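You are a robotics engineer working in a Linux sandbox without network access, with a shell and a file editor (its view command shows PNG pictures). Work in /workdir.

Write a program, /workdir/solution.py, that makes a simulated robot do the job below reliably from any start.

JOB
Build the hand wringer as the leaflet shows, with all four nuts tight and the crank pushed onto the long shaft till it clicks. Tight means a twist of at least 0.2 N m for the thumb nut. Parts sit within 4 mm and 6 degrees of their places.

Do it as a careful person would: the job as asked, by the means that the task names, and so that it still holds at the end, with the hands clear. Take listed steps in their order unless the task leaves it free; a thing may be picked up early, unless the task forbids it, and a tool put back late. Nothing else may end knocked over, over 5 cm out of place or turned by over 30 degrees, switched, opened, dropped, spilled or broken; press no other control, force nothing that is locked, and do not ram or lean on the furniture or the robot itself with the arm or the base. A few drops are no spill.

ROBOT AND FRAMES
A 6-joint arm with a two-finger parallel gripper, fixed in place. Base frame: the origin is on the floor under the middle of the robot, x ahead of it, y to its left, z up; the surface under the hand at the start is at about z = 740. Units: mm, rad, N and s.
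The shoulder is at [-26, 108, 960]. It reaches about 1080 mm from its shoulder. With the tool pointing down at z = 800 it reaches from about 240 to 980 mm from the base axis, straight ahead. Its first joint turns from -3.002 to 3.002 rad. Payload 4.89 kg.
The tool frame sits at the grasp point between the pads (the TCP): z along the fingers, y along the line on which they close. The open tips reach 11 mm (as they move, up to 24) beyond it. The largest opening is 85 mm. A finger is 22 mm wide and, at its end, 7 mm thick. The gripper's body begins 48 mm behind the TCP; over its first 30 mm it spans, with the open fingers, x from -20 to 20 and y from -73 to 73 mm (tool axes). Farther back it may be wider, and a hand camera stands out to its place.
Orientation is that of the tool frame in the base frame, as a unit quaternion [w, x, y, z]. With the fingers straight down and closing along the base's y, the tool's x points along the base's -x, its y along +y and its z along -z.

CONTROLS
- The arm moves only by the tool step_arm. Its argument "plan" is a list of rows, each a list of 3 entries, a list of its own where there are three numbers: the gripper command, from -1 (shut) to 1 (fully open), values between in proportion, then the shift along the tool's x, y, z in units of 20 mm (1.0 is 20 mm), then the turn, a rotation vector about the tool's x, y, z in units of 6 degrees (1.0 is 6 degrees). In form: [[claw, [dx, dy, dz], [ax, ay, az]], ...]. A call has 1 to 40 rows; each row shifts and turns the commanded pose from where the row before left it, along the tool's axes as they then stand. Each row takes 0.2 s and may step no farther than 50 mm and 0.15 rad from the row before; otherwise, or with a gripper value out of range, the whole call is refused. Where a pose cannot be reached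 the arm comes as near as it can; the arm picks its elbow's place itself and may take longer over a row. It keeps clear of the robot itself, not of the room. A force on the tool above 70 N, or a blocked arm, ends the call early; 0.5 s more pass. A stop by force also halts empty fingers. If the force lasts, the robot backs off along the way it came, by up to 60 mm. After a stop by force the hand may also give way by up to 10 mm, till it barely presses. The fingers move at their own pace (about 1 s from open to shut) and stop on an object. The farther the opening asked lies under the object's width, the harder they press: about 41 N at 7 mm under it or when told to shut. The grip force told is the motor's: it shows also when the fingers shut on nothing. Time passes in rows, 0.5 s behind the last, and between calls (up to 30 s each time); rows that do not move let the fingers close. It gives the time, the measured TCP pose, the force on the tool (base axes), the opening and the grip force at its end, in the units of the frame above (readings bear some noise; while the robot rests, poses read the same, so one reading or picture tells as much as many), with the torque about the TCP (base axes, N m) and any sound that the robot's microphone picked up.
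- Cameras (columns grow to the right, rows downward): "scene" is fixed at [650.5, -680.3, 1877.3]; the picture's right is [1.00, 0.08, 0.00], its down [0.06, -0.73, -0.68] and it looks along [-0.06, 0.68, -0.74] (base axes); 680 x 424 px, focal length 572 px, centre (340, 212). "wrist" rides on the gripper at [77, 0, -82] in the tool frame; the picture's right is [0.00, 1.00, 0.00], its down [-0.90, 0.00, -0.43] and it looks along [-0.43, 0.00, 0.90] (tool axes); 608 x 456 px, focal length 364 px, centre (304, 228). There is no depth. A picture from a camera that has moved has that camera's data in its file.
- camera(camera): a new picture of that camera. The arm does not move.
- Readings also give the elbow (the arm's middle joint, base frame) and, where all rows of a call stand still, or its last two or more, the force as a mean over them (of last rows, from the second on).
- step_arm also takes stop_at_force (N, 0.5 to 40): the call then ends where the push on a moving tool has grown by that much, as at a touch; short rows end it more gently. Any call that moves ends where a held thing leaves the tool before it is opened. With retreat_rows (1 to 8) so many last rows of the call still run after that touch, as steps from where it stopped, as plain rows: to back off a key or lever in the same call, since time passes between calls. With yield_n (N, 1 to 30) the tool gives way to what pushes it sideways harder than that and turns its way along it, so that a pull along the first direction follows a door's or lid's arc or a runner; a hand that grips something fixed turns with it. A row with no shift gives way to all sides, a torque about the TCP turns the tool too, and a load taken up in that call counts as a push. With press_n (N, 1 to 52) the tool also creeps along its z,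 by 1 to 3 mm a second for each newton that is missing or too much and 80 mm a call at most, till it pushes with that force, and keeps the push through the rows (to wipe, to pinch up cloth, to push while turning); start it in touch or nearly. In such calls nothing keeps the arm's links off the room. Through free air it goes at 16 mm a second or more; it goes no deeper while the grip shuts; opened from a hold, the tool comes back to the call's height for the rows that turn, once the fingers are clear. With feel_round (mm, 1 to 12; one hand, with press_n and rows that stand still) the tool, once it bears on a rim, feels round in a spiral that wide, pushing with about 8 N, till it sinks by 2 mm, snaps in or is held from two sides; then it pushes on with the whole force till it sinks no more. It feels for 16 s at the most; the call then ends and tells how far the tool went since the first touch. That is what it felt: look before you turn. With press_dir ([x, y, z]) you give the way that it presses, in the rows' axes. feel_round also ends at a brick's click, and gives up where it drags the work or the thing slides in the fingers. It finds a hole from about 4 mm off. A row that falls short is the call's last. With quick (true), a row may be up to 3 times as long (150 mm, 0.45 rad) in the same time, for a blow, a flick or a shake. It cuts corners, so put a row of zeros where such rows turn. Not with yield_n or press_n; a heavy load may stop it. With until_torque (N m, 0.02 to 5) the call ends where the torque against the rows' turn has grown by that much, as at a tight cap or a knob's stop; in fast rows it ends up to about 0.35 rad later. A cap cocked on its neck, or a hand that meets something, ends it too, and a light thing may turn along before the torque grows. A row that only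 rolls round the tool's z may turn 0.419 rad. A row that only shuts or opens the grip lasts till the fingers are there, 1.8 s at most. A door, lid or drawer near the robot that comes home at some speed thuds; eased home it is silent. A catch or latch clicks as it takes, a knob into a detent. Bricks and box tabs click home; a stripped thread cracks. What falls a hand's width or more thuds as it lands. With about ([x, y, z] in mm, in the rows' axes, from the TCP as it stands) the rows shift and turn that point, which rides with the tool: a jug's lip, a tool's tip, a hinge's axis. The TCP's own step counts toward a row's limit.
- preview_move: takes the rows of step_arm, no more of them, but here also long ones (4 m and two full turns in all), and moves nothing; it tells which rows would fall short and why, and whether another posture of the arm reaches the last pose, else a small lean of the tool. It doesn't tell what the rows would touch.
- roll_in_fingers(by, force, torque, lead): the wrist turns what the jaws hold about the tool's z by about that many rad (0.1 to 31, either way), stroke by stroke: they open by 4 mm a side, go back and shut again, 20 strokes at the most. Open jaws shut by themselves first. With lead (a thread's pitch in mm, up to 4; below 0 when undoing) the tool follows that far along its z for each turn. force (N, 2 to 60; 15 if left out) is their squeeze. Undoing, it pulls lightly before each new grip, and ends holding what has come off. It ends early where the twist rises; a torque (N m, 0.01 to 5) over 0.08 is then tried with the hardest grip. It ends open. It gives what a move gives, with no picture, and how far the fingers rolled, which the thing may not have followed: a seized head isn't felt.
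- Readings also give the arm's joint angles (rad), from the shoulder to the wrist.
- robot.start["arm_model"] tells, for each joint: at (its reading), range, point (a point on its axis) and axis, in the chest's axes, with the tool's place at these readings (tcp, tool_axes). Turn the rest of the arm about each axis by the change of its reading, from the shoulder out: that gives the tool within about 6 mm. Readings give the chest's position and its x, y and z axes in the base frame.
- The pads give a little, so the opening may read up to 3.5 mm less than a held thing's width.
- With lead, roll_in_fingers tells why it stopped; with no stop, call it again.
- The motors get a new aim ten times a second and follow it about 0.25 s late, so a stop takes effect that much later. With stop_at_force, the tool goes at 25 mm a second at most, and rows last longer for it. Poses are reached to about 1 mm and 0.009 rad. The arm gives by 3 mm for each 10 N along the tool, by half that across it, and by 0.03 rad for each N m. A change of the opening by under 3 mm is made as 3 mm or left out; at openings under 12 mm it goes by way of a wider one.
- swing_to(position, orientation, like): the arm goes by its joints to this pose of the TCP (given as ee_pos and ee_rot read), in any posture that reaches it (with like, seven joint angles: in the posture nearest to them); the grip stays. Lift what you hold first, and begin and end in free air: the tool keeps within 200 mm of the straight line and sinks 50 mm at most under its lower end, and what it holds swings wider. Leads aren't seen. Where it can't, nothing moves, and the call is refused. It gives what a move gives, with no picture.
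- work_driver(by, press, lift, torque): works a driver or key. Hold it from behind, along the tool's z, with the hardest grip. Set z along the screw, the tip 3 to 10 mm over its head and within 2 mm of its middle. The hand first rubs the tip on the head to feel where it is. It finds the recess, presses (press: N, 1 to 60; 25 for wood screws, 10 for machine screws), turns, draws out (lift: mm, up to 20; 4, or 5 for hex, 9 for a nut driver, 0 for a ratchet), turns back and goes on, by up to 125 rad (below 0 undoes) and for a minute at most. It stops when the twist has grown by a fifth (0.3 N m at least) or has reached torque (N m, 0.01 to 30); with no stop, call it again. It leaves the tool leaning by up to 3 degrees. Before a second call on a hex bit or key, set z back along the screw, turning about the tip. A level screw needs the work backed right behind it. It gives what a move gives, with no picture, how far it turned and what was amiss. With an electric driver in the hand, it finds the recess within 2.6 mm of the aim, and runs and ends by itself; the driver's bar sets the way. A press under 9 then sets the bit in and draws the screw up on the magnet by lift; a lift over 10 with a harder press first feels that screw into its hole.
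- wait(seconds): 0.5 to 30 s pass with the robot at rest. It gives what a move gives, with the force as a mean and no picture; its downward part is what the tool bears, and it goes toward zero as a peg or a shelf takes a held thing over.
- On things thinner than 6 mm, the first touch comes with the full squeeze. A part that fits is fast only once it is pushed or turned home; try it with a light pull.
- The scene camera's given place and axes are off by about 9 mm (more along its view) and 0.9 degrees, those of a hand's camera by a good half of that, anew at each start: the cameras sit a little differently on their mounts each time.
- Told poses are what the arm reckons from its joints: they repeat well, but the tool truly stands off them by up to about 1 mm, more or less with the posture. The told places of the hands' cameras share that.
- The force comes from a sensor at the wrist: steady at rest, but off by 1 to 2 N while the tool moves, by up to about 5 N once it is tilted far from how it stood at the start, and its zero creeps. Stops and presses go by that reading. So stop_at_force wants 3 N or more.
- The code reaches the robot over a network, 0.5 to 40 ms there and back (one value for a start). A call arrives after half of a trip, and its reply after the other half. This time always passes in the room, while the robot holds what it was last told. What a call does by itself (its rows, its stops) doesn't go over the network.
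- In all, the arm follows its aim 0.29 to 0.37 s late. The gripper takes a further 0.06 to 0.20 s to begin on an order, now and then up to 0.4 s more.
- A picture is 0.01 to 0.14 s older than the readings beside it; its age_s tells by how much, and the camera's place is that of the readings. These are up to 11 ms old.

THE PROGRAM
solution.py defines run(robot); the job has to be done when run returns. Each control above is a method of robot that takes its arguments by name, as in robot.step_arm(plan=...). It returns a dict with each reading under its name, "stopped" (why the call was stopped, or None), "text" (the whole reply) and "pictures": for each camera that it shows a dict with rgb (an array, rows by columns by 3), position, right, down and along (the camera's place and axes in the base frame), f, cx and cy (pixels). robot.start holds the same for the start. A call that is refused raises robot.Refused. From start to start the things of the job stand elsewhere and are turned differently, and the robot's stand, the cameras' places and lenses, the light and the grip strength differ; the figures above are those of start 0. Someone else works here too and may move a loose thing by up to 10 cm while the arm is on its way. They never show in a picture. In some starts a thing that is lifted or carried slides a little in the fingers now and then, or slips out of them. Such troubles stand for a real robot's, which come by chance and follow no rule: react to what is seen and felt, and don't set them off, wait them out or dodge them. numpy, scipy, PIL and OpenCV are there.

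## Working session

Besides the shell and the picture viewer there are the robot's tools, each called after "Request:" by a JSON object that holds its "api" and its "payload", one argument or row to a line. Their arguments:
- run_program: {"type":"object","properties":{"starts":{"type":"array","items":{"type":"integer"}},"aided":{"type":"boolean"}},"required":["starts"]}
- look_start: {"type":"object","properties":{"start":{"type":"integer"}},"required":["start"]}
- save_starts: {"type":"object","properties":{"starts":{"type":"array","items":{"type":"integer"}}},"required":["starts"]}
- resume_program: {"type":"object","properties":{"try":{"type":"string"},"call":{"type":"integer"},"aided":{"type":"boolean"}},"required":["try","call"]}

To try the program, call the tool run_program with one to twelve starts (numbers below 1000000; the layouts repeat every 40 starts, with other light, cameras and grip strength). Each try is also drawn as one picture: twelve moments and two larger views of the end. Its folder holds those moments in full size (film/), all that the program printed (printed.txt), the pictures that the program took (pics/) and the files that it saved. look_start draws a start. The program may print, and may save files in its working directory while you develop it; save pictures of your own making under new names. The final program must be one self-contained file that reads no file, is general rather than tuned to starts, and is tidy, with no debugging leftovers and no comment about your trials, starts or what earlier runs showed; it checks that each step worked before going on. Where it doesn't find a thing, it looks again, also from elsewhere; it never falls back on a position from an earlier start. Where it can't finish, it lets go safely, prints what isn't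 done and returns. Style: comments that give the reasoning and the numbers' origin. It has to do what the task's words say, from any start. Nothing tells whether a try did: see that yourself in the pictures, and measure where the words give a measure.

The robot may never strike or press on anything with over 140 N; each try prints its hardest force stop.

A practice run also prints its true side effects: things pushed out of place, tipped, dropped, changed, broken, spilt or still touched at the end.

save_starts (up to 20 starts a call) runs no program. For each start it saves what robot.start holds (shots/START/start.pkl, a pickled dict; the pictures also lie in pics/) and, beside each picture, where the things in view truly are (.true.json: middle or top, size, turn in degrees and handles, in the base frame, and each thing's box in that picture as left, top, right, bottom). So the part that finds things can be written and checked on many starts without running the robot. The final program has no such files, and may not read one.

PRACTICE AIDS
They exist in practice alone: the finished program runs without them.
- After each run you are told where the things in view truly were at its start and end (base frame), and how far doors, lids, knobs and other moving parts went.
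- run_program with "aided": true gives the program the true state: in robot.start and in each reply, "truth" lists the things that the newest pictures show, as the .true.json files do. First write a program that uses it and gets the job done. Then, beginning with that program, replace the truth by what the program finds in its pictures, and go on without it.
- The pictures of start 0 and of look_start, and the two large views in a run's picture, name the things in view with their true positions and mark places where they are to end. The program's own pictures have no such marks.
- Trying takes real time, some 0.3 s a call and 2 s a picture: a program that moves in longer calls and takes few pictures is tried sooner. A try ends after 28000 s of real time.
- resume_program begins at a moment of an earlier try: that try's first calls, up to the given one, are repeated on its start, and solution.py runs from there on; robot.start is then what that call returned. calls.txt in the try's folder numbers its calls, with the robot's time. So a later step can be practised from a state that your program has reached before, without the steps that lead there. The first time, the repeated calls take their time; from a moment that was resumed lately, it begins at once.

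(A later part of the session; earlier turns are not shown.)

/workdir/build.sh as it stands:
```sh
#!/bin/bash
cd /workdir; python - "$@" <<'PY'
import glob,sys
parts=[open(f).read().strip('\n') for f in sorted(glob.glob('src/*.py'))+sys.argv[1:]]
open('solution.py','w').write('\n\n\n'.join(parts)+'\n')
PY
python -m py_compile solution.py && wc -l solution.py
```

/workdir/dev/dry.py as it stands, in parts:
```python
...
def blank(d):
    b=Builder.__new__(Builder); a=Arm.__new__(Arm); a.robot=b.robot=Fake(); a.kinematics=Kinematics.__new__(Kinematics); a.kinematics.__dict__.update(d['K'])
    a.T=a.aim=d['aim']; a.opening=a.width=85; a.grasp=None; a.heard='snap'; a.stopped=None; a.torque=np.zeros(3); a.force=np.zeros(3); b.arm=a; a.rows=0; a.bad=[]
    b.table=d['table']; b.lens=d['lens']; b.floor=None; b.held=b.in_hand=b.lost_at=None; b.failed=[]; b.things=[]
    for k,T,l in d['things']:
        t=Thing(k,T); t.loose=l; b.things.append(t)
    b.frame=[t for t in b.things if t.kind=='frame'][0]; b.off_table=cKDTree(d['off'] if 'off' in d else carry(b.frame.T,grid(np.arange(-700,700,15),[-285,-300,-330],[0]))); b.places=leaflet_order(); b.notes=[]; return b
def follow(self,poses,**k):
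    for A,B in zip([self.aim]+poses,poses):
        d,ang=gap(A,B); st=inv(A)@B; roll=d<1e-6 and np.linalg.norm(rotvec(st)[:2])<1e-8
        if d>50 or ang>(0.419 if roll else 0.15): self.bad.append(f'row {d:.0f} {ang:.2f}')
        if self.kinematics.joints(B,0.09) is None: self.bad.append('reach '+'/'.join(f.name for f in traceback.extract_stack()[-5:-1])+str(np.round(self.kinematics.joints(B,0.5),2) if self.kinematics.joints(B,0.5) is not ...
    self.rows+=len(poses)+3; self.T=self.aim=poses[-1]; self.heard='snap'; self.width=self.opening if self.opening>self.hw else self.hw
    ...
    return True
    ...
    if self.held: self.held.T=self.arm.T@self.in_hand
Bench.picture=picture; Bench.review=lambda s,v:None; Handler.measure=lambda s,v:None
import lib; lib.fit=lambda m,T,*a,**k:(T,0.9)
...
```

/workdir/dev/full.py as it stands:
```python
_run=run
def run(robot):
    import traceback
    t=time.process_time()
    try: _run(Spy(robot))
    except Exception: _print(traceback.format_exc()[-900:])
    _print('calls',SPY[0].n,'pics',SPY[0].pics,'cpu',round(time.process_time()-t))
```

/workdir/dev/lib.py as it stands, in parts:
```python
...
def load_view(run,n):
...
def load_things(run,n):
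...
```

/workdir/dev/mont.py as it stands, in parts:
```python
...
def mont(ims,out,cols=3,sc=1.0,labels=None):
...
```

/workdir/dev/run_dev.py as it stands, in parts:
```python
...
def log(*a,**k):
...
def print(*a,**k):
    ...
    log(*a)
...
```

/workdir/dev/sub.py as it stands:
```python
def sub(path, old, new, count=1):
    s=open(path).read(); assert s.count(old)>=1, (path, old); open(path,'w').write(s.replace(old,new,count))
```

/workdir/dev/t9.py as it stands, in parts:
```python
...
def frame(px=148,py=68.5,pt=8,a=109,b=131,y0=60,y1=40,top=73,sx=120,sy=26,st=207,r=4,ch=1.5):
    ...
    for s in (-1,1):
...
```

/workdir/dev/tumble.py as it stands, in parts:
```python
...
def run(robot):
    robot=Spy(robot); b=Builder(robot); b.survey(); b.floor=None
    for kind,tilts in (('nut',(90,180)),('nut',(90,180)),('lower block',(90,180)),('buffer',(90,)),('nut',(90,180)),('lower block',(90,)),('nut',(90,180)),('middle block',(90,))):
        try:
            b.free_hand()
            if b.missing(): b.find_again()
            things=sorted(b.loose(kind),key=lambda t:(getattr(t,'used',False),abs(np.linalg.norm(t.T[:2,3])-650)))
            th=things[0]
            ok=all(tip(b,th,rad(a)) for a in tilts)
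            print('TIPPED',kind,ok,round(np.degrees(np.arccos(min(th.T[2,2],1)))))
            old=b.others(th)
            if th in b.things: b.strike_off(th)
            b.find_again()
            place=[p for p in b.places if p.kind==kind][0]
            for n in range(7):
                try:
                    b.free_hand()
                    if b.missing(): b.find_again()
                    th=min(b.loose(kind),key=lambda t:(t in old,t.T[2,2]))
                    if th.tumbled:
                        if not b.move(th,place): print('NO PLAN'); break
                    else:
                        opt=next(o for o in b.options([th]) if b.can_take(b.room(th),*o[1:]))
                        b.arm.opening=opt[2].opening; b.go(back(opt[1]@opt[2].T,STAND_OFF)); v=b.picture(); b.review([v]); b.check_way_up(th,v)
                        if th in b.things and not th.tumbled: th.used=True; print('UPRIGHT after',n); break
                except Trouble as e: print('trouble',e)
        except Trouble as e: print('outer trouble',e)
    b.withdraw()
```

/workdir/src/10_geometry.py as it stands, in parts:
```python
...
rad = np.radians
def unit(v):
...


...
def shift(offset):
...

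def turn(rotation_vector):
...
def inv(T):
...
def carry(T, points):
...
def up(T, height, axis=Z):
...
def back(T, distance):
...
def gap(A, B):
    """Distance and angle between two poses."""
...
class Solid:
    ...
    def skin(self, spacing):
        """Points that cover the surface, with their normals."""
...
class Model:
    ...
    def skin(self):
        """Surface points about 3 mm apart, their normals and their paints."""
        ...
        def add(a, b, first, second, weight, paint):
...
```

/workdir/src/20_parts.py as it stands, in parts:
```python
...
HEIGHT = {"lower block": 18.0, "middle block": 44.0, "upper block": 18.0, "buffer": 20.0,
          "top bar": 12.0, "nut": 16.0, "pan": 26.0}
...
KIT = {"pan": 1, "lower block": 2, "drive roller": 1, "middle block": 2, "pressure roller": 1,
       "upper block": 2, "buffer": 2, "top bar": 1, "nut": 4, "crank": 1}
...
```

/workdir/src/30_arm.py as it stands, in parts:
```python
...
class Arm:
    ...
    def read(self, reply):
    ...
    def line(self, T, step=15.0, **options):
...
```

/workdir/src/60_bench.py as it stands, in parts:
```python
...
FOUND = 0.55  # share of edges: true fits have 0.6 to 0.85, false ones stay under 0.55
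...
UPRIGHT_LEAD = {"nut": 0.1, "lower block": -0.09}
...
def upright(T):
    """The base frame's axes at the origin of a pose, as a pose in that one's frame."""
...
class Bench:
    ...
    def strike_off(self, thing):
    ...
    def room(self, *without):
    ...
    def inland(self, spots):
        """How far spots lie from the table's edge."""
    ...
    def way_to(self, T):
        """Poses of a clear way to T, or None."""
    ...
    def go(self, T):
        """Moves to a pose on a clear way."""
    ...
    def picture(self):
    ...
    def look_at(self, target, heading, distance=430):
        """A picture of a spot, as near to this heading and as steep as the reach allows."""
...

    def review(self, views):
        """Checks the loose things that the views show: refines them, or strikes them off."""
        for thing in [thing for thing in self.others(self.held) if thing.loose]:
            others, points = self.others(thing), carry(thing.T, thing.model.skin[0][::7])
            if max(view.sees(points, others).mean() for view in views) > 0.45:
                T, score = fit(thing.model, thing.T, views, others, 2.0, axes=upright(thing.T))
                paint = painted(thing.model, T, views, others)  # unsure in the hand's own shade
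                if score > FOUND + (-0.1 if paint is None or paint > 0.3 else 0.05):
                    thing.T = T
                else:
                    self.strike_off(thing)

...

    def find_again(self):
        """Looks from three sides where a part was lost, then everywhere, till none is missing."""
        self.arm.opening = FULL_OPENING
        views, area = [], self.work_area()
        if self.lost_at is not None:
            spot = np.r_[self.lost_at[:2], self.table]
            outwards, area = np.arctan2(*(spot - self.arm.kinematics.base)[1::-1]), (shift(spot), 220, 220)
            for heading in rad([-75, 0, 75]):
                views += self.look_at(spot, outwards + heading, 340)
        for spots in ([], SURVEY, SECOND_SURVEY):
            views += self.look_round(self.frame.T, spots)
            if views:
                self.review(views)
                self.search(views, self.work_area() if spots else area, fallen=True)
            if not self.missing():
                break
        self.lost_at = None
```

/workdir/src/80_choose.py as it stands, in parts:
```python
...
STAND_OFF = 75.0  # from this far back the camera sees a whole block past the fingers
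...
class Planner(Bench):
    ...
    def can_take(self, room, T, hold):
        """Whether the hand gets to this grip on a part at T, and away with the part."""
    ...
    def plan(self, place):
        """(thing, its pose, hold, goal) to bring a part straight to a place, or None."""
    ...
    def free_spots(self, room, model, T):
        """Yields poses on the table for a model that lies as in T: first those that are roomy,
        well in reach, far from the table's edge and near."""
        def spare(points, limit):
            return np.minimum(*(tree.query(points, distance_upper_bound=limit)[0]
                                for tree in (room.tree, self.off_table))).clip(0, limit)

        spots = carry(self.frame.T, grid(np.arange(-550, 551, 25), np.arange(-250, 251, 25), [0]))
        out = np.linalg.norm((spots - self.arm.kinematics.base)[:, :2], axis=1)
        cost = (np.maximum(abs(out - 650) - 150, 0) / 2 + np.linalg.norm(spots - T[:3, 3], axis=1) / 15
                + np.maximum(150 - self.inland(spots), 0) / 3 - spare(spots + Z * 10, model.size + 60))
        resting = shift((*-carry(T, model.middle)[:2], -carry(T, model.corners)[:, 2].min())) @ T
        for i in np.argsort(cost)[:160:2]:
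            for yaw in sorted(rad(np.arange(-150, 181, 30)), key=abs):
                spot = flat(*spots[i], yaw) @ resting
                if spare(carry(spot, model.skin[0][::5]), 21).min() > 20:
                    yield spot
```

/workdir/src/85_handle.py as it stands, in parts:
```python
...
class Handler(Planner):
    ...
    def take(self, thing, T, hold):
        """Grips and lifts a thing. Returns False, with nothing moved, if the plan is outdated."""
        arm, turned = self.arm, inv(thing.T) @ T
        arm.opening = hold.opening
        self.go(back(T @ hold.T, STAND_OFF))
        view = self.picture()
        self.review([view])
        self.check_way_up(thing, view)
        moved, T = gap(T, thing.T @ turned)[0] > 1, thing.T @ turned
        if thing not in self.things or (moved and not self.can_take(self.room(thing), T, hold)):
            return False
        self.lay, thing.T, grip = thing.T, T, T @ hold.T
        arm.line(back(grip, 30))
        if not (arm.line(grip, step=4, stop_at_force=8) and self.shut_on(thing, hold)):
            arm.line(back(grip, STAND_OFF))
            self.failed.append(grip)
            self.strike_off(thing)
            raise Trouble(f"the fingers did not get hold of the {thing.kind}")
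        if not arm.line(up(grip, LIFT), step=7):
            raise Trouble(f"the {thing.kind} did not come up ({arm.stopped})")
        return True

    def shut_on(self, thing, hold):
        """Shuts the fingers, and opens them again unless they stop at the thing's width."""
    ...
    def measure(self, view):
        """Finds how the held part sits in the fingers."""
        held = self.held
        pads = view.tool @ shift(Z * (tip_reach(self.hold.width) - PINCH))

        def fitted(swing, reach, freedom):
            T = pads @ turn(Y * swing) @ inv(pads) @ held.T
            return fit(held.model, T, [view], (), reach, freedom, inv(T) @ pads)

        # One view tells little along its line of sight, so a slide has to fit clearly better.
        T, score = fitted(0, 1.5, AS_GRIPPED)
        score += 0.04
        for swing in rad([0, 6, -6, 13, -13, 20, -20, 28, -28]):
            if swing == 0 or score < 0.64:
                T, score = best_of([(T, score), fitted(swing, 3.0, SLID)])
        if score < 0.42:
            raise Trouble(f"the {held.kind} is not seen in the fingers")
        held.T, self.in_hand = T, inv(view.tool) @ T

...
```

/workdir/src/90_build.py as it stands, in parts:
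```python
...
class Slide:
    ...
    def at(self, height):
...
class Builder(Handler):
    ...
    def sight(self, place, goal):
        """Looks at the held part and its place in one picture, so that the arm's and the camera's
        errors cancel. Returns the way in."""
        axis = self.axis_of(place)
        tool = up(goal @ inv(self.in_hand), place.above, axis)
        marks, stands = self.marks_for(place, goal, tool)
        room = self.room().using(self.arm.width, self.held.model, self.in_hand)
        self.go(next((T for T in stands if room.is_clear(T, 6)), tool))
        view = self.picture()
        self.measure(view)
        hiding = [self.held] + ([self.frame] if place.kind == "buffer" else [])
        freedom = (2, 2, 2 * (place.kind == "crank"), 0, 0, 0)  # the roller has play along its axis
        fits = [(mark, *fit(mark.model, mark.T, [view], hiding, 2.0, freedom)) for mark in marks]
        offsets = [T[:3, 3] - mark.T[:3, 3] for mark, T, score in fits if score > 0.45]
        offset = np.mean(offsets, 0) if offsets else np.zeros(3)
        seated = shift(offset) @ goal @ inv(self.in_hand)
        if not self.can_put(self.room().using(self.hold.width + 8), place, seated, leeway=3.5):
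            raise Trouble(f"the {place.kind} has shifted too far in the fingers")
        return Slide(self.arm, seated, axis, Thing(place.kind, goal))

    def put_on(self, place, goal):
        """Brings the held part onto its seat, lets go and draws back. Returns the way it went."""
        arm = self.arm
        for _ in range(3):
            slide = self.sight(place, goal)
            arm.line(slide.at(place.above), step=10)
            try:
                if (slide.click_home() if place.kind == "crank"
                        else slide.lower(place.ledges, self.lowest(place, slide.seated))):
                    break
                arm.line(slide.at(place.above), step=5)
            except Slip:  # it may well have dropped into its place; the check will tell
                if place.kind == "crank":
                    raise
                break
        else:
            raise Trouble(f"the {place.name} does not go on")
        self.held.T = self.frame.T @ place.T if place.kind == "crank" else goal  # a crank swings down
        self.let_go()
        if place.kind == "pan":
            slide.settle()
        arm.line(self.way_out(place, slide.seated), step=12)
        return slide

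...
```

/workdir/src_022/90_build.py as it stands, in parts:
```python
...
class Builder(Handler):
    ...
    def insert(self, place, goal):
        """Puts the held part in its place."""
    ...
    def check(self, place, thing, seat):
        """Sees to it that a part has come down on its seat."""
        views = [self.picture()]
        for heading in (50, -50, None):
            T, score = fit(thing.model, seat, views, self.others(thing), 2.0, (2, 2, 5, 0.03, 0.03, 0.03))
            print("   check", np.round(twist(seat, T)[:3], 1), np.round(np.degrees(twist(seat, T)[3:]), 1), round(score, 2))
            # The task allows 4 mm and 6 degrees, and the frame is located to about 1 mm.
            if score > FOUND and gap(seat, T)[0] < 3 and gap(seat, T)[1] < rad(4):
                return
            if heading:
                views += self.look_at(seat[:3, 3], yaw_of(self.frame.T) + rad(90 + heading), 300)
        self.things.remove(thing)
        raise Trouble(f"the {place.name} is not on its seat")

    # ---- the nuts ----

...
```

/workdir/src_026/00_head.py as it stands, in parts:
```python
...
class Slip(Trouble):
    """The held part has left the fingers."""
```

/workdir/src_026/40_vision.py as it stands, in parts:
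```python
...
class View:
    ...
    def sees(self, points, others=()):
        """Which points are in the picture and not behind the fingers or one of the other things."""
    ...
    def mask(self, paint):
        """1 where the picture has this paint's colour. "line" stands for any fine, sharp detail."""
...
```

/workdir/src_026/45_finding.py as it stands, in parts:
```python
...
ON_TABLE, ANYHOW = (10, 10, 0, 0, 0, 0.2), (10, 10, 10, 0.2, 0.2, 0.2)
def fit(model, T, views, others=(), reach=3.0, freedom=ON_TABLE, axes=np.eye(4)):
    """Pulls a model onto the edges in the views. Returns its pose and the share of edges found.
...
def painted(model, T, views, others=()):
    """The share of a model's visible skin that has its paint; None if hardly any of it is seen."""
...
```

View /workdir/view/a.png

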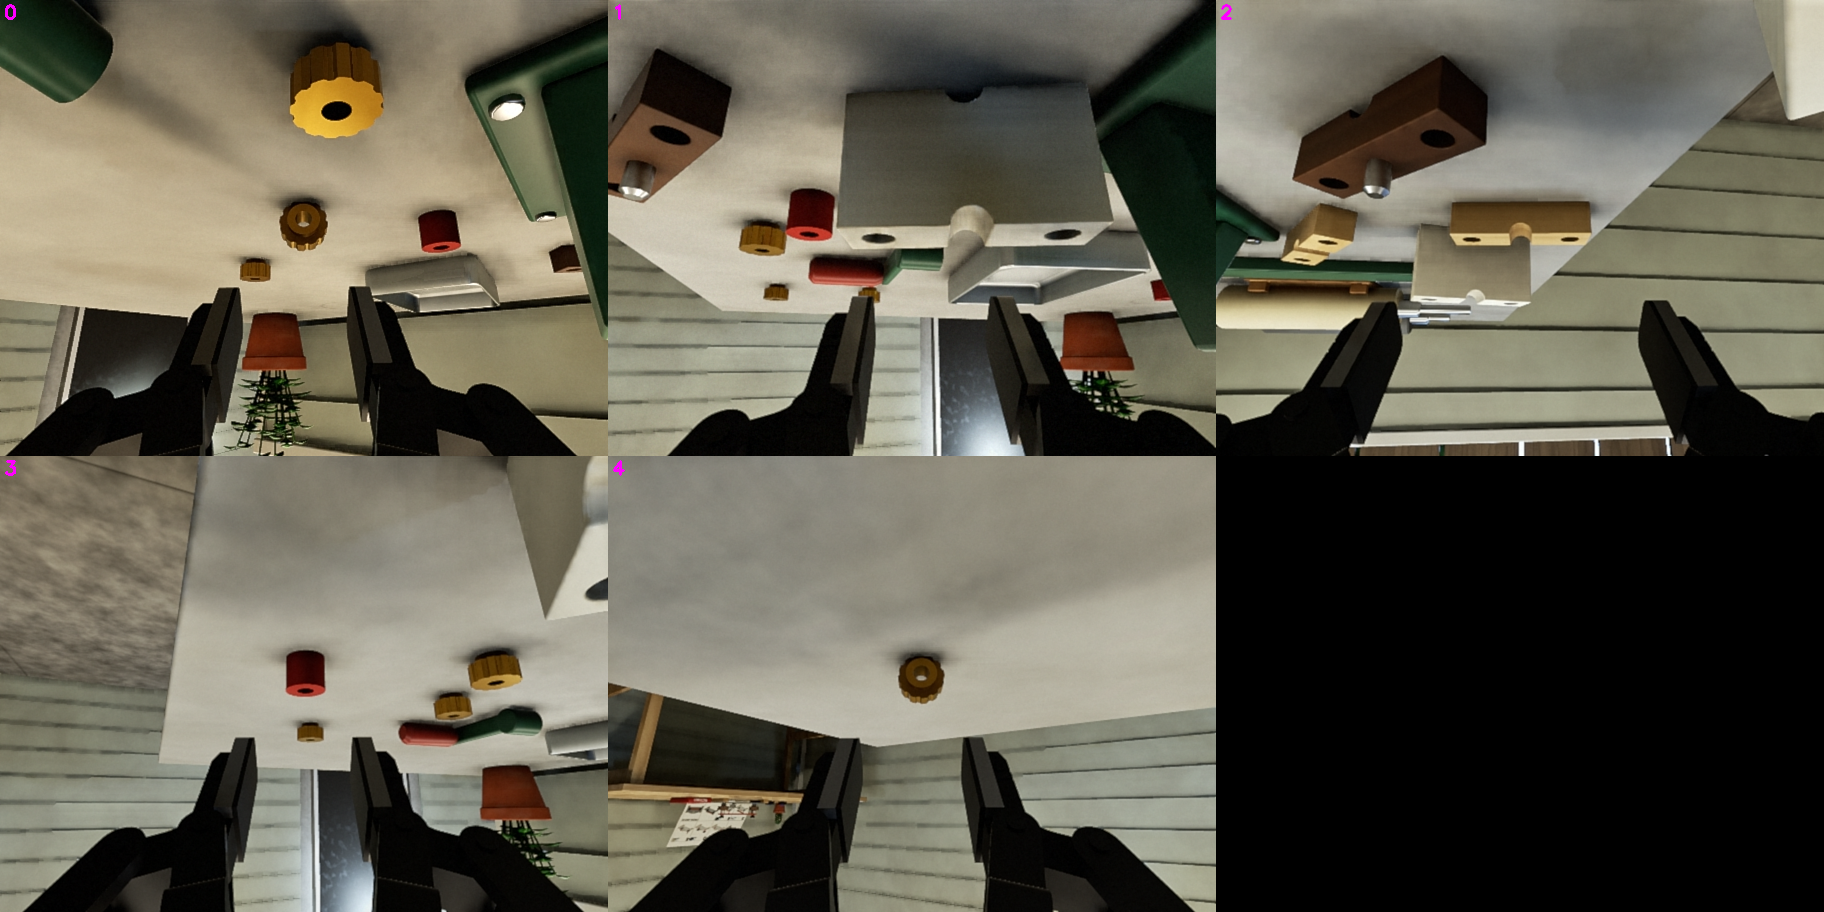

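```bash
cd /workdir && export OMP_NUM_THREADS=1 OPENBLAS_NUM_THREADS=1 && python - <<'E'
import sys; sys.path.insert(0,'dev')
from sub import sub
b='src/60_bench.py'
s=open(b).read(); i=s.index('    def review(self'); j=s.index('    def find_again')
s=s[:i]+'''    def shows(self, view, thing):
        """Whether a view shows enough of a thing, and steeply enough (33 degrees) to locate it."""
        points = carry(thing.T, thing.model.skin[0][::7])
        return (unit(view.eye - thing.middle)[2] > 0.55
                and view.sees(points, self.others(thing)).mean() > 0.45)

    def review(self, views):
        """Checks the loose things that the views show: refines them, or strikes them off."""
        for thing in [thing for thing in self.others(self.held) if thing.loose]:
            others, good = self.others(thing), [view for view in views if self.shows(view, thing)]
            if good:
                T, score = fit(thing.model, thing.T, good, others, 2.0, axes=upright(thing.T))
                paint = painted(thing.model, T, good, others)  # unsure in the hand's own shade
                if score > FOUND + (-0.1 if paint is None or paint > 0.3 else 0.05):
                    thing.T = T
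                else:
                    self.strike_off(thing)

    def check_way_up(self, thing, views):
        """From afar, a nut or a lower block looks much the same upside down; a close view tells."""
        if thing.kind in UPRIGHT_LEAD:
            (_, now), (T, score) = (
                fit(thing.model, T, views, self.others(thing), 2.0, axes=upright(T))
                for T in (thing.T, thing.T @ up(turn(Y * np.pi), HEIGHT[thing.kind])))
            if score > max(now + UPRIGHT_LEAD[thing.kind] * T[2, 2], FOUND):
                thing.T = T

    def look_down_at(self, spot, aside, distance):
        """A picture of a spot, looking outwards from the robot but for an angle."""
        outwards = np.arctan2(*(spot - self.arm.kinematics.base)[1::-1])
        return self.look_at(spot, outwards + aside, distance)

'''+s[j:]
open(b,'w').write(s)
sub(b,'''            outwards, area = np.arctan2(*(spot - self.arm.kinematics.base)[1::-1]), (shift(spot), 220, 220)
            for heading in rad([-75, 0, 75]):
                views += self.look_at(spot, outwards + heading, 340)
''','''            area = shift(spot), 220, 220
            for aside in rad([-75, 0, 75]):
                views += self.look_down_at(spot, aside, 340)
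''')
d='src/85_handle.py'
s=open(d).read(); i=s.index('        view = self.picture()\n        self.review'); j=s.index('            arm.line(back(grip, STAND_OFF))\n')
s=s[:i]+'''        views = [self.picture()]
        if not self.shows(views[0], thing):
            views += self.look_down_at(thing.middle, 0, 240)
        self.review(views)
        self.check_way_up(thing, views[-1:])
        moved, T = np.any(np.greater(gap(T, thing.T @ turned), (1, 0.03))), thing.T @ turned
        if thing not in self.things or (moved and not self.can_take(self.room(thing), T, hold)):
            return False
        self.lay, thing.T, grip = thing.T, T, T @ hold.T
        self.go(back(grip, STAND_OFF))
        # All of the way in is felt, since somebody may move a thing at any moment.
        if not (arm.line(grip, step=5, stop_at_force=8) and self.shut_on(thing, hold)):
'''+s[j:]
open(d,'w').write(s)
sub('src/90_build.py','''            arm.line(slide.at(place.above), step=10)
''','''            self.go(slide.at(place.above))
''')
sub('dev/tumble.py','b.check_way_up(th,v)','b.check_way_up(th,[v])')
E
sed -n '/def take(self/,/return True/p' src/85_handle.py
cd dev; cat > t49.py <<'E'
from lib import *
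import re,collections
R=collections.defaultdict(list)
for f in sorted(glob.glob('/workdir/runs/02[36]*/log.txt')):
    L=open(f).read(); run=f.split('/')[-2]
    try: th=load_things(run,0)
    except Exception: continue
    F=[t.T for t in th if t.kind=='frame'][0]
    for m in re.finditer(r"TAKE ([a-z ]+) \[([^]]*)\] lean (-?\d+).*?camera (\d+)",L,re.S):
        p=carry(F,np.array(m[2].split(),float)); t=min((t for t in th if t.kind==m[1]),key=lambda t:np.linalg.norm(t.T[:3,3]-p))
        if np.linalg.norm(t.T[:3,3]-p)>3: continue
        try: v=load_view(run,int(m[4]))
        except Exception: continue
        R[m[1]].append((unit(v.eye-t.middle)[2],v.sees(carry(t.T,t.model.skin[0][::7]),[o for o in th if not o.loose or o.kind in ('frame','leaflet')  if o.kind not in KIT]).mean()))
for k,r in R.items(): r=np.array(r); print(k,len(r),'steep',np.sort(r[:,0])[:4],'seen',np.sort(r[:,1])[:6],np.median(r[:,1]))
E
python t49.py
```

```text
    def take(self, thing, T, hold):
        """Grips and lifts a thing. Returns False, with nothing moved, if the plan is outdated."""
        arm, turned = self.arm, inv(thing.T) @ T
        arm.opening = hold.opening
        self.go(back(T @ hold.T, STAND_OFF))
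        views = [self.picture()]
        if not self.shows(views[0], thing):
            views += self.look_down_at(thing.middle, 0, 240)
        self.review(views)
        self.check_way_up(thing, views[-1:])
        moved, T = np.any(np.greater(gap(T, thing.T @ turned), (1, 0.03))), thing.T @ turned
        if thing not in self.things or (moved and not self.can_take(self.room(thing), T, hold)):
            return False
        self.lay, thing.T, grip = thing.T, T, T @ hold.T
        self.go(back(grip, STAND_OFF))
        # All of the way in is felt, since somebody may move a thing at any moment.
        if not (arm.line(grip, step=5, stop_at_force=8) and self.shut_on(thing, hold)):
            arm.line(back(grip, STAND_OFF))
            self.failed.append(grip)
            self.strike_off(thing)
            raise Trouble(f"the fingers did not get hold of the {thing.kind}")
        if not arm.line(up(grip, LIFT), step=7):
            raise Trouble(f"the {thing.kind} did not come up ({arm.stopped})")
        return True
pan 12 steep [0.43 0.43 0.56 0.66] seen [0.78 0.81 0.83 0.84 0.86 0.89] 0.8902027027027026
lower block 36 steep [0.9  0.9  0.91 0.91] seen [1. 1. 1. 1. 1. 1.] 1.0
buffer 30 steep [0.46 0.46 0.59 0.82] seen [1. 1. 1. 1. 1. 1.] 1.0
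drive roller 16 steep [0.89 0.9  0.9  0.9 ] seen [0.83 0.83 0.84 0.84 0.85 0.85] 0.8590844062947067
middle block 31 steep [0.85 0.86 0.87 0.91] seen [1. 1. 1. 1. 1. 1.] 1.0
pressure roller 13 steep [0.86 0.87 0.87 0.87] seen [0.86 0.88 0.88 0.88 0.89 0.89] 0.8961424332344213
upper block 27 steep [0.45 0.61 0.69 0.82] seen [1. 1. 1. 1. 1. 1.] 1.0
top bar 14 steep [0.83 0.84 0.84 0.84] seen [0.87 0.9  0.92 0.92 0.93 0.94] 0.9486486486486487
nut 52 steep [0.44 0.81 0.83 0.87] seen [1. 1. 1. 1. 1. 1.] 1.0
crank 7 steep [0.86 0.88 0.89 0.89] seen [1. 1. 1. 1. 1. 1.] 1.0
```

```bash
cd /workdir && export OMP_NUM_THREADS=1 OPENBLAS_NUM_THREADS=1 && python - <<'E'
import sys; sys.path.insert(0,'dev')
from sub import sub
b='src/60_bench.py'
sub(b,'''    def review(self, views):''','''    def refit(self, thing, T, views):
        """Fits a thing anew as it lies in T. A round one that stands level has no yaw to find."""
        spins = thing.kind in ("nut", "buffer") and abs(T[2, 2]) > 0.95
        freedom = ON_TABLE[:5] + (0,) if spins else ON_TABLE
        return fit(thing.model, T, views, self.others(thing), 2.0, freedom, upright(T))

    def review(self, views):''')
sub(b,'''            others, good = self.others(thing), [view for view in views if self.shows(view, thing)]
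            if good:
                T, score = fit(thing.model, thing.T, good, others, 2.0, axes=upright(thing.T))
                paint = painted(thing.model, T, good, others)  # unsure in the hand's own shade
''','''            good = [view for view in views if self.shows(view, thing)]
            if good:
                T, score = self.refit(thing, thing.T, good)
                paint = painted(thing.model, T, good, self.others(thing))  # unsure in the hand's shade
''')
sub(b,'''            (_, now), (T, score) = (
                fit(thing.model, T, views, self.others(thing), 2.0, axes=upright(T))
                for T in (thing.T, thing.T @ up(turn(Y * np.pi), HEIGHT[thing.kind])))
            if score > max(now + UPRIGHT_LEAD[thing.kind] * T[2, 2], FOUND):
                thing.T = T
''','''            now = self.refit(thing, thing.T, views)[1]
            T, score = self.refit(thing, thing.T @ up(turn(Y * np.pi), HEIGHT[thing.kind]), views)
            if score > max(now + UPRIGHT_LEAD[thing.kind] * T[2, 2], FOUND):
                thing.T = T
''')
E
cd dev; python - <<'E'
from lib import *
import re
ims=[]
for run,a,b,p in (('027_start1',75,83,(425,0)),('027_start12',69,77,(550,-200))):
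    L=open(f'/workdir/runs/{run}/log.txt').read()
    for n in range(a,b+1):
        v=load_view(run,n); val=v.mask('brass'); cnt,lab,st,ce=cv2.connectedComponentsWithStats(np.uint8(val>0))
        c=min(ce[1:][st[1:,4]>60],key=lambda c:np.hypot(*(c-(304,240))),default=np.array([304,228]))
        c=np.clip(c.astype(int),50,(557,405)); ims.append(cv2.resize(v.rgb[c[1]-50:c[1]+50,c[0]-50:c[0]+50],None,fx=2,fy=2,interpolation=cv2.INTER_CUBIC))
mont(ims,'/workdir/view/a.png',9)
E
sed -n '/^#343 /,/^#379 /p' ../runs/027_start1/log.txt | grep -v "step" | cut -c1-140
```

```text
  TAKE nut [418.  -5.  13.] lean 0 across [1. 0. 0.] cost 0.0
#345 camera 76
      fit 76 ['nut'] 0.61 d [ 0.48 -0.84 -0.48] [-15.44  -0.03 -15.49]
      fit 76 ['nut'] 0.83 d [-0.85  0.54  0.85] [0.63 0.   0.63]
      fit 76 ['lower block'] 0.78 d [ 0.23  0.5  -0.23] [-0.09 -0.   -0.09]
      fit 76 ['lower block'] 0.8 d [-1.11 -0.63  1.1 ] [-0.69 -0.   -0.7 ]
      fit 76 ['nut'] 0.6 d [ 0.03 -0.13 -0.03] [-2.73 -0.   -2.73]
      fit 76 ['nut'] 0.66 d [-1.67  5.89  1.66] [-16.58  -0.03 -16.63]
set down nut [425.   0.]
#352 camera 77
      fit 77 ['nut'] 0.47 d [ 0.47 -0.28  0.07] [-0.1  -0.14 -0.09]
      fit 77 ['nut'] 0.47 d [ 1.14 -0.23  2.77] [ -0.16 -10.36   0.05]
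      fit 77 ['nut'] 0.48 d [ 1.68 -0.3  -0.34] [-0.14 -6.81 -0.03]
      fit 77 ['nut'] 0.49 d [ 0.53 -0.03  0.05] [-0.04  2.81 -0.05]
      fit 77 ['nut'] 0.44 d [ 0.07 -0.1  -1.69] [-0.1   4.75 -0.12]
      fit 77 ['nut'] 0.49 d [ 0.71 -0.56  1.09] [-0.08  3.46 -0.16]
      fit 77 ['nut'] 0.45 d [ 0.74 -0.13 -1.23] [-0.18 -3.1  -0.06]
      fit 77 ['nut'] 0.48 d [-0.72 -0.37  3.47] [-0.03  4.73 -0.11]
      fit 77 ['nut'] 0.45 d [-0.45 -0.26 -0.47] [-0.14 -4.37 -0.  ]
      fit 77 ['nut'] 0.53 d [ 0.04 -0.32  4.56] [-0.03  3.21 -0.13]
   MEASURE nut [ 1.  -0.3  6.8] [ -0.1 -24.8  -0.1] 0.53
TIPPED nut True 180
#359 camera 78
#361 camera 79
#363 camera 80
looked for ['nut'] pics 78 80 found [('nut', [427.0, -8.0, 7.0], 50)] missing []
  TAKE nut [427.  -8.   7.] lean 0 across [1. 0. 0.] cost 0.0
#365 camera 81
      fit 81 ['nut'] 0.83 d [0.11 0.02 0.05] [ 0.77 -0.   -1.67]
      fit 81 ['lower block'] 0.81 d [0.01 0.01 0.01] [-0.02  0.    0.04]
      fit 81 ['nut'] 0.82 d [-0.03 -0.2  -0.01] [ 0.39 -0.   -0.84]
      fit 81 ['nut'] 0.82 d [ 0.   -0.01  0.  ] [ 0.03 -0.   -0.07]
      fit 81 ['nut'] 0.56 d [-3.26  0.07 -1.52] [ 0.2  -0.   -0.42]
set down nut [425.   0.]
#372 camera 82
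      fit 82 ['nut'] 0.77 d [0.8  0.69 1.53] [-0.   -1.15  0.01]
      fit 82 ['nut'] 0.8 d [-0.74  0.66  3.18] [ 0.01 -3.5   0.01]
   MEASURE nut [0.8 0.7 1.5] [-0.  -1.1  0. ] 0.81
#379 camera 83
```

View /workdir/view/a.png

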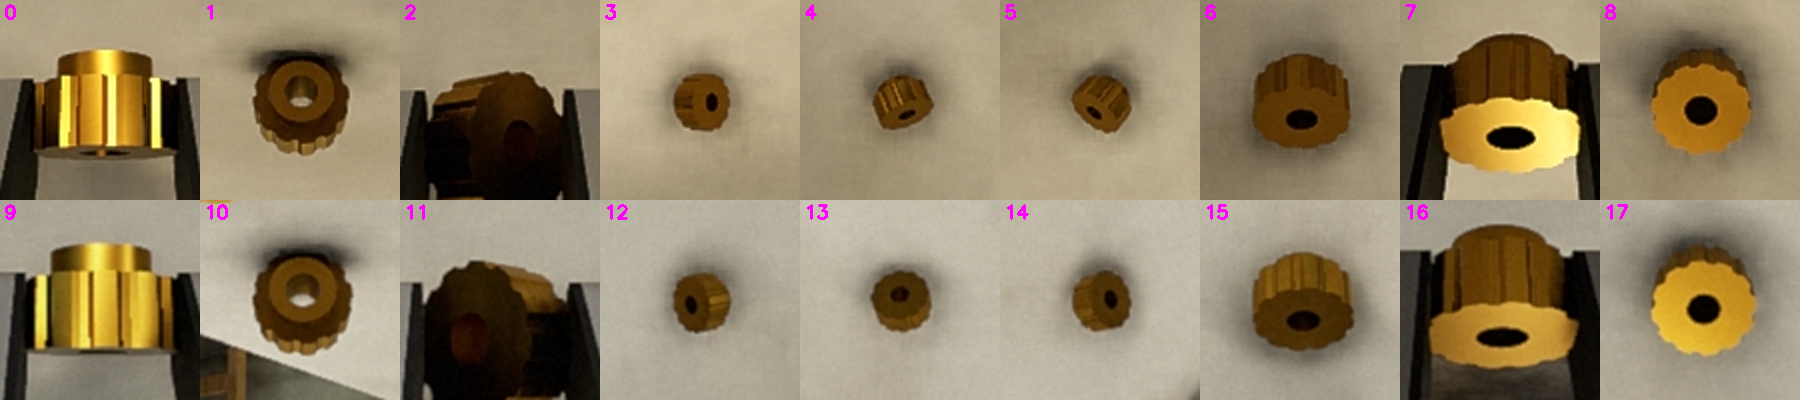

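```bash
cd /workdir && export OMP_NUM_THREADS=1 OPENBLAS_NUM_THREADS=1 && python - <<'E'
import sys; sys.path.insert(0,'dev')
from sub import sub
sub('src/85_handle.py','if score < 0.42:','if score < FOUND - 0.05:')
sub('src/80_choose.py','''        cost = (np.maximum(abs(out - 650) - 150, 0) / 2 + np.linalg.norm(spots - T[:3, 3], axis=1) / 15
                + np.maximum(150 - self.inland(spots), 0) / 3 - spare(spots + Z * 10, model.size + 60))
''','''        way = sum(np.linalg.norm(spots - end[:3, 3], axis=1) for end in (T, self.frame.T))
        cost = (np.maximum(abs(out - 650) - 150, 0) / 2 + np.maximum(150 - self.inland(spots), 0) / 3
                + way / 12 - spare(spots + Z * 10, model.size + 60))
''')
E
cat > dev/inject.py <<'E'
# dev: practise the recovery by letting parts go in mid-carry
CHANCE={**dict.fromkeys(KIT,0.25),'drive roller':0.8,'pressure roller':0.8,'top bar':0.9,'crank':1.0,'pan':0.6,'lower block':0.5}
G=[None]; SEEN=set(); _go=Bench.go
def go(self,T):
    if G[0] is None: G[0]=np.random.default_rng(int(abs(self.first_view.rgb.astype(int).sum()))%100000)
    if self.held and self.arm.grasp and gap(self.arm.aim,T)[0]>120 and T[2,3]>self.table+90:
        key=sum(p.thing is not None for p in self.places)
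        if key not in SEEN:
            SEEN.add(key)
            way=self.way_to(T)
            if way and G[0].random()<CHANCE[self.held.kind]:
                k=int(G[0].integers(1,len(way)-1)); arm=self.arm
                if k>30: arm.follow(way[:k-10]); way=way[k-10:]; k=10
                way=way[:k+3]; raw=self.robot.r.step_arm
                class R:
                    Refused=self.robot.Refused
                    def step_arm(s,plan,**o):
                        for row in plan[k:]: row[0]=min(1,2*(self.hold.width+14)/85-1)
                        return self.robot.step_arm(plan=plan,**o)
                arm.robot=R(); arm.grasp=None
                try: arm.follow(way)
                finally: arm.robot=self.robot
                arm.opening=min(self.hold.width+14,85)
                print('DROP',self.held.kind,np.round((inv(self.frame.T)@way[min(k+1,len(way)-1)]@self.in_hand)[:3,3]))
                raise Slip('it was dropped')
    return _go(self,T)
Bench.go=go
E
cd dev; (python dry.py ../layouts/t{1,4,9,12,16,21}.pkl > /tmp/d1.txt 2>&1 &); python dry.py ../layouts/t{13,18,29,30,36,37}.pkl; sleep 20; cat /tmp/d1.txt
```

```text
Traceback (most recent call last):
  File "/workdir/dev/dry.py", line 65, in <module>
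    for f in sys.argv[1:]: dry(pickle.load(open(f,'rb')),f.split('/')[-2] if 'state' in f else f)
                           ~~~^^^^^^^^^^^^^^^^^^^^^^^^^^^^^^^^^^^^^^^^^^^^^^^^^^^^^^^^^^^^^^^^^^^
  File "/workdir/dev/dry.py", line 61, in dry
    try: b.build(); b.withdraw(); r='ok'
         ~~~~~~~^^
  File "/workdir/src/90_build.py", line 349, in build
    self.persist(self.fill, place)
    ~~~~~~~~~~~~^^^^^^^^^^^^^^^^^^
  File "/workdir/dev/dry.py", line 60, in <lambda>
    Builder.persist=lambda s,f,*a:f(*a)
                                  ~^^^^
  File "/workdir/src/90_build.py", line 187, in fill
    goal = self.fetch(place)
  File "/workdir/src/85_handle.py", line 24, in fetch
    if self.take(*plan[:3]):
       ~~~~~~~~~^^^^^^^^^^^
  File "/workdir/dev/dry.py", line 30, in take
    return _take(self,thing,T,hold)
  File "/workdir/src/85_handle.py", line 43, in take
    if not self.shows(views[0], thing):
           ~~~~~~~~~~^^^^^^^^^^^^^^^^^
  File "/workdir/src/60_bench.py", line 190, in shows
    return (unit(view.eye - thing.middle)[2] > 0.55
                 ^^^^^^^^
AttributeError: 'NoneType' object has no attribute 'eye'Traceback (most recent call last):
  File "/workdir/dev/dry.py", line 65, in <module>
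    for f in sys.argv[1:]: dry(pickle.load(open(f,'rb')),f.split('/')[-2] if 'state' in f else f)
                           ~~~^^^^^^^^^^^^^^^^^^^^^^^^^^^^^^^^^^^^^^^^^^^^^^^^^^^^^^^^^^^^^^^^^^^
  File "/workdir/dev/dry.py", line 61, in dry
    try: b.build(); b.withdraw(); r='ok'
         ~~~~~~~^^
  File "/workdir/src/90_build.py", line 349, in build
    self.persist(self.fill, place)
    ~~~~~~~~~~~~^^^^^^^^^^^^^^^^^^
  File "/workdir/dev/dry.py", line 60, in <lambda>
    Builder.persist=lambda s,f,*a:f(*a)
                                  ~^^^^
  File "/workdir/src/90_build.py", line 187, in fill
    goal = self.fetch(place)
  File "/workdir/src/85_handle.py", line 20, in fetch
    if any(self.move(thing, its_place) for thing, its_place in self.stranded()):
       ~~~^^^^^^^^^^^^^^^^^^^^^^^^^^^^^^^^^^^^^^^^^^^^^^^^^^^^^^^^^^^^^^^^^^^^^
  File "/workdir/src/85_handle.py", line 20, in <genexpr>
    if any(self.move(thing, its_place) for thing, its_place in self.stranded()):
           ~~~~~~~~~^^^^^^^^^^^^^^^^^^
  File "/workdir/src/85_handle.py", line 33, in move
    if plan is not None and self.take(*plan[:3]):
                            ~~~~~~~~~^^^^^^^^^^^
  File "/workdir/dev/dry.py", line 30, in take
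    return _take(self,thing,T,hold)
  File "/workdir/src/85_handle.py", line 43, in take
    if not self.shows(views[0], thing):
           ~~~~~~~~~~^^^^^^^^^^^^^^^^^
  File "/workdir/src/60_bench.py", line 190, in shows
    return (unit(view.eye - thing.middle)[2] > 0.55
                 ^^^^^^^^
AttributeError: 'NoneType' object has no attribute 'eye'
```

```bash
cd /workdir && export OMP_NUM_THREADS=1 OPENBLAS_NUM_THREADS=1 && sed -i 's/^Bench.picture=picture; /Bench.picture=picture; Bench.shows=lambda s,v,t:unit((s.arm.T@s.lens)[:3,3]-t.middle)[2]>0.55; Bench.check_way_up=lambda *a:None; /; s/a.stopped=None;/a.stopped=None; a.squeeze=30;/' dev/dry.py && cd dev; (python dry.py ../layouts/t{1,4,9,12,16,21}.pkl > /tmp/d1.txt 2>&1 &); python dry.py ../layouts/t{13,18,29,30,36,37}.pkl; sleep 20; cat /tmp/d1.txt; cd ..; ./build.sh dev/run_dev.py dev/full.py dev/inject.py
```

```text
../layouts/t13.pkl ok ['buffer:-40°', 'MOVE buffer', 'pan:12°']  rows 6039 cpu 33 43/12:130e204(2s) 32/15:90e195(1s) 27/16:170e164(1s)
../layouts/t18.pkl ok ['pan:12°', 'MOVE middle block', 'nut:-40°', 'MOVE nut']  rows 6328 cpu 43 40/11:130e204(3s) 30/14:90e202(1s) 26/15:130e165(3s) 21/15:130e224(1s) NOLOW(1s) 23/18:250e284(1s) 23/18:170e189(1s)
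../layouts/t29.pkl ok ['upper block:-40°', 'MOVE upper block', 'pan:0°', 'span130/-12']  rows 6508 cpu 30 37/13:130e204(1s) 26/16:130e165(2s) 22/18:250e282(1s)
../layouts/t30.pkl ok ['pan:12°', 'middle block:50°', 'MOVE middle block', 'span100/-6']  rows 6526 cpu 30 40/14:130e204(3s) 32/15:90e195(1s) 23/18:250e283(1s) NOLOW(1s)
../layouts/t36.pkl ok ['pan:-24°', 'MOVE pan', 'buffer:0°']  rows 5950 cpu 40 33/10:130e107(5s) 30/14:90e202(1s) 26/15:130e165(3s) 28/15:130e224(1s) 32/16:170e164(1s) 26/19:170e189(1s)
../layouts/t37.pkl ok ['pan:18°', 'span110/-12']  rows 6309 cpu 29 36/10:130e107(3s) 32/15:90e195(1s) 34/17:170e164(2s)
../layouts/t1.pkl ok []  rows 5941 cpu 45 41/11:170e67(4s) 30/13:90e202(3s) 30/15:130e318(3s) 32/14:130e405(2s) 38/15:130e366(1s) 29/15:130e192(2s) 24/15:130e203(2s)
../layouts/t4.pkl ok []  rows 5979 cpu 50 34/9:90e424(3s) 30/13:90e202(4s) NOLOW(5s) 34/15:130e415(3s) 36/15:130e314(3s) 29/15:130e192(2s) NOLOW(3s) NOLOW(2s)
../layouts/t9.pkl ok []  rows 5779 cpu 39 40/9:130e107(2s) 30/13:90e202(3s) 30/14:90e351(1s) 32/16:130e405(2s) 28/15:130e223(3s) 24/17:170e189(3s) NOLOW(2s)
../layouts/t12.pkl ok ['upper block:-12°', 'MOVE upper block', 'buffer:-30°', 'MOVE buffer']  rows 6067 cpu 47 31/13:170e407(2s) 30/13:90e202(3s) 36/15:130e317(2s) 28/16:130e405(2s) 30/15:130e267(3s) NOLOW(2s) 28/15:130e223(4s) 24/17:170e189(3s) 27/15:130e202(3s)
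../layouts/t16.pkl ok ['upper block:-40°', 'MOVE upper block', 'pan:-24°']  rows 6045 cpu 37 39/10:130e107(2s) 29/14:90e202(1s) NOLOW(2s) 30/15:130e165(3s) 24/15:130e223(1s) 23/18:250e285(1s) 34/16:170e281(1s)
2497 solution.py
```

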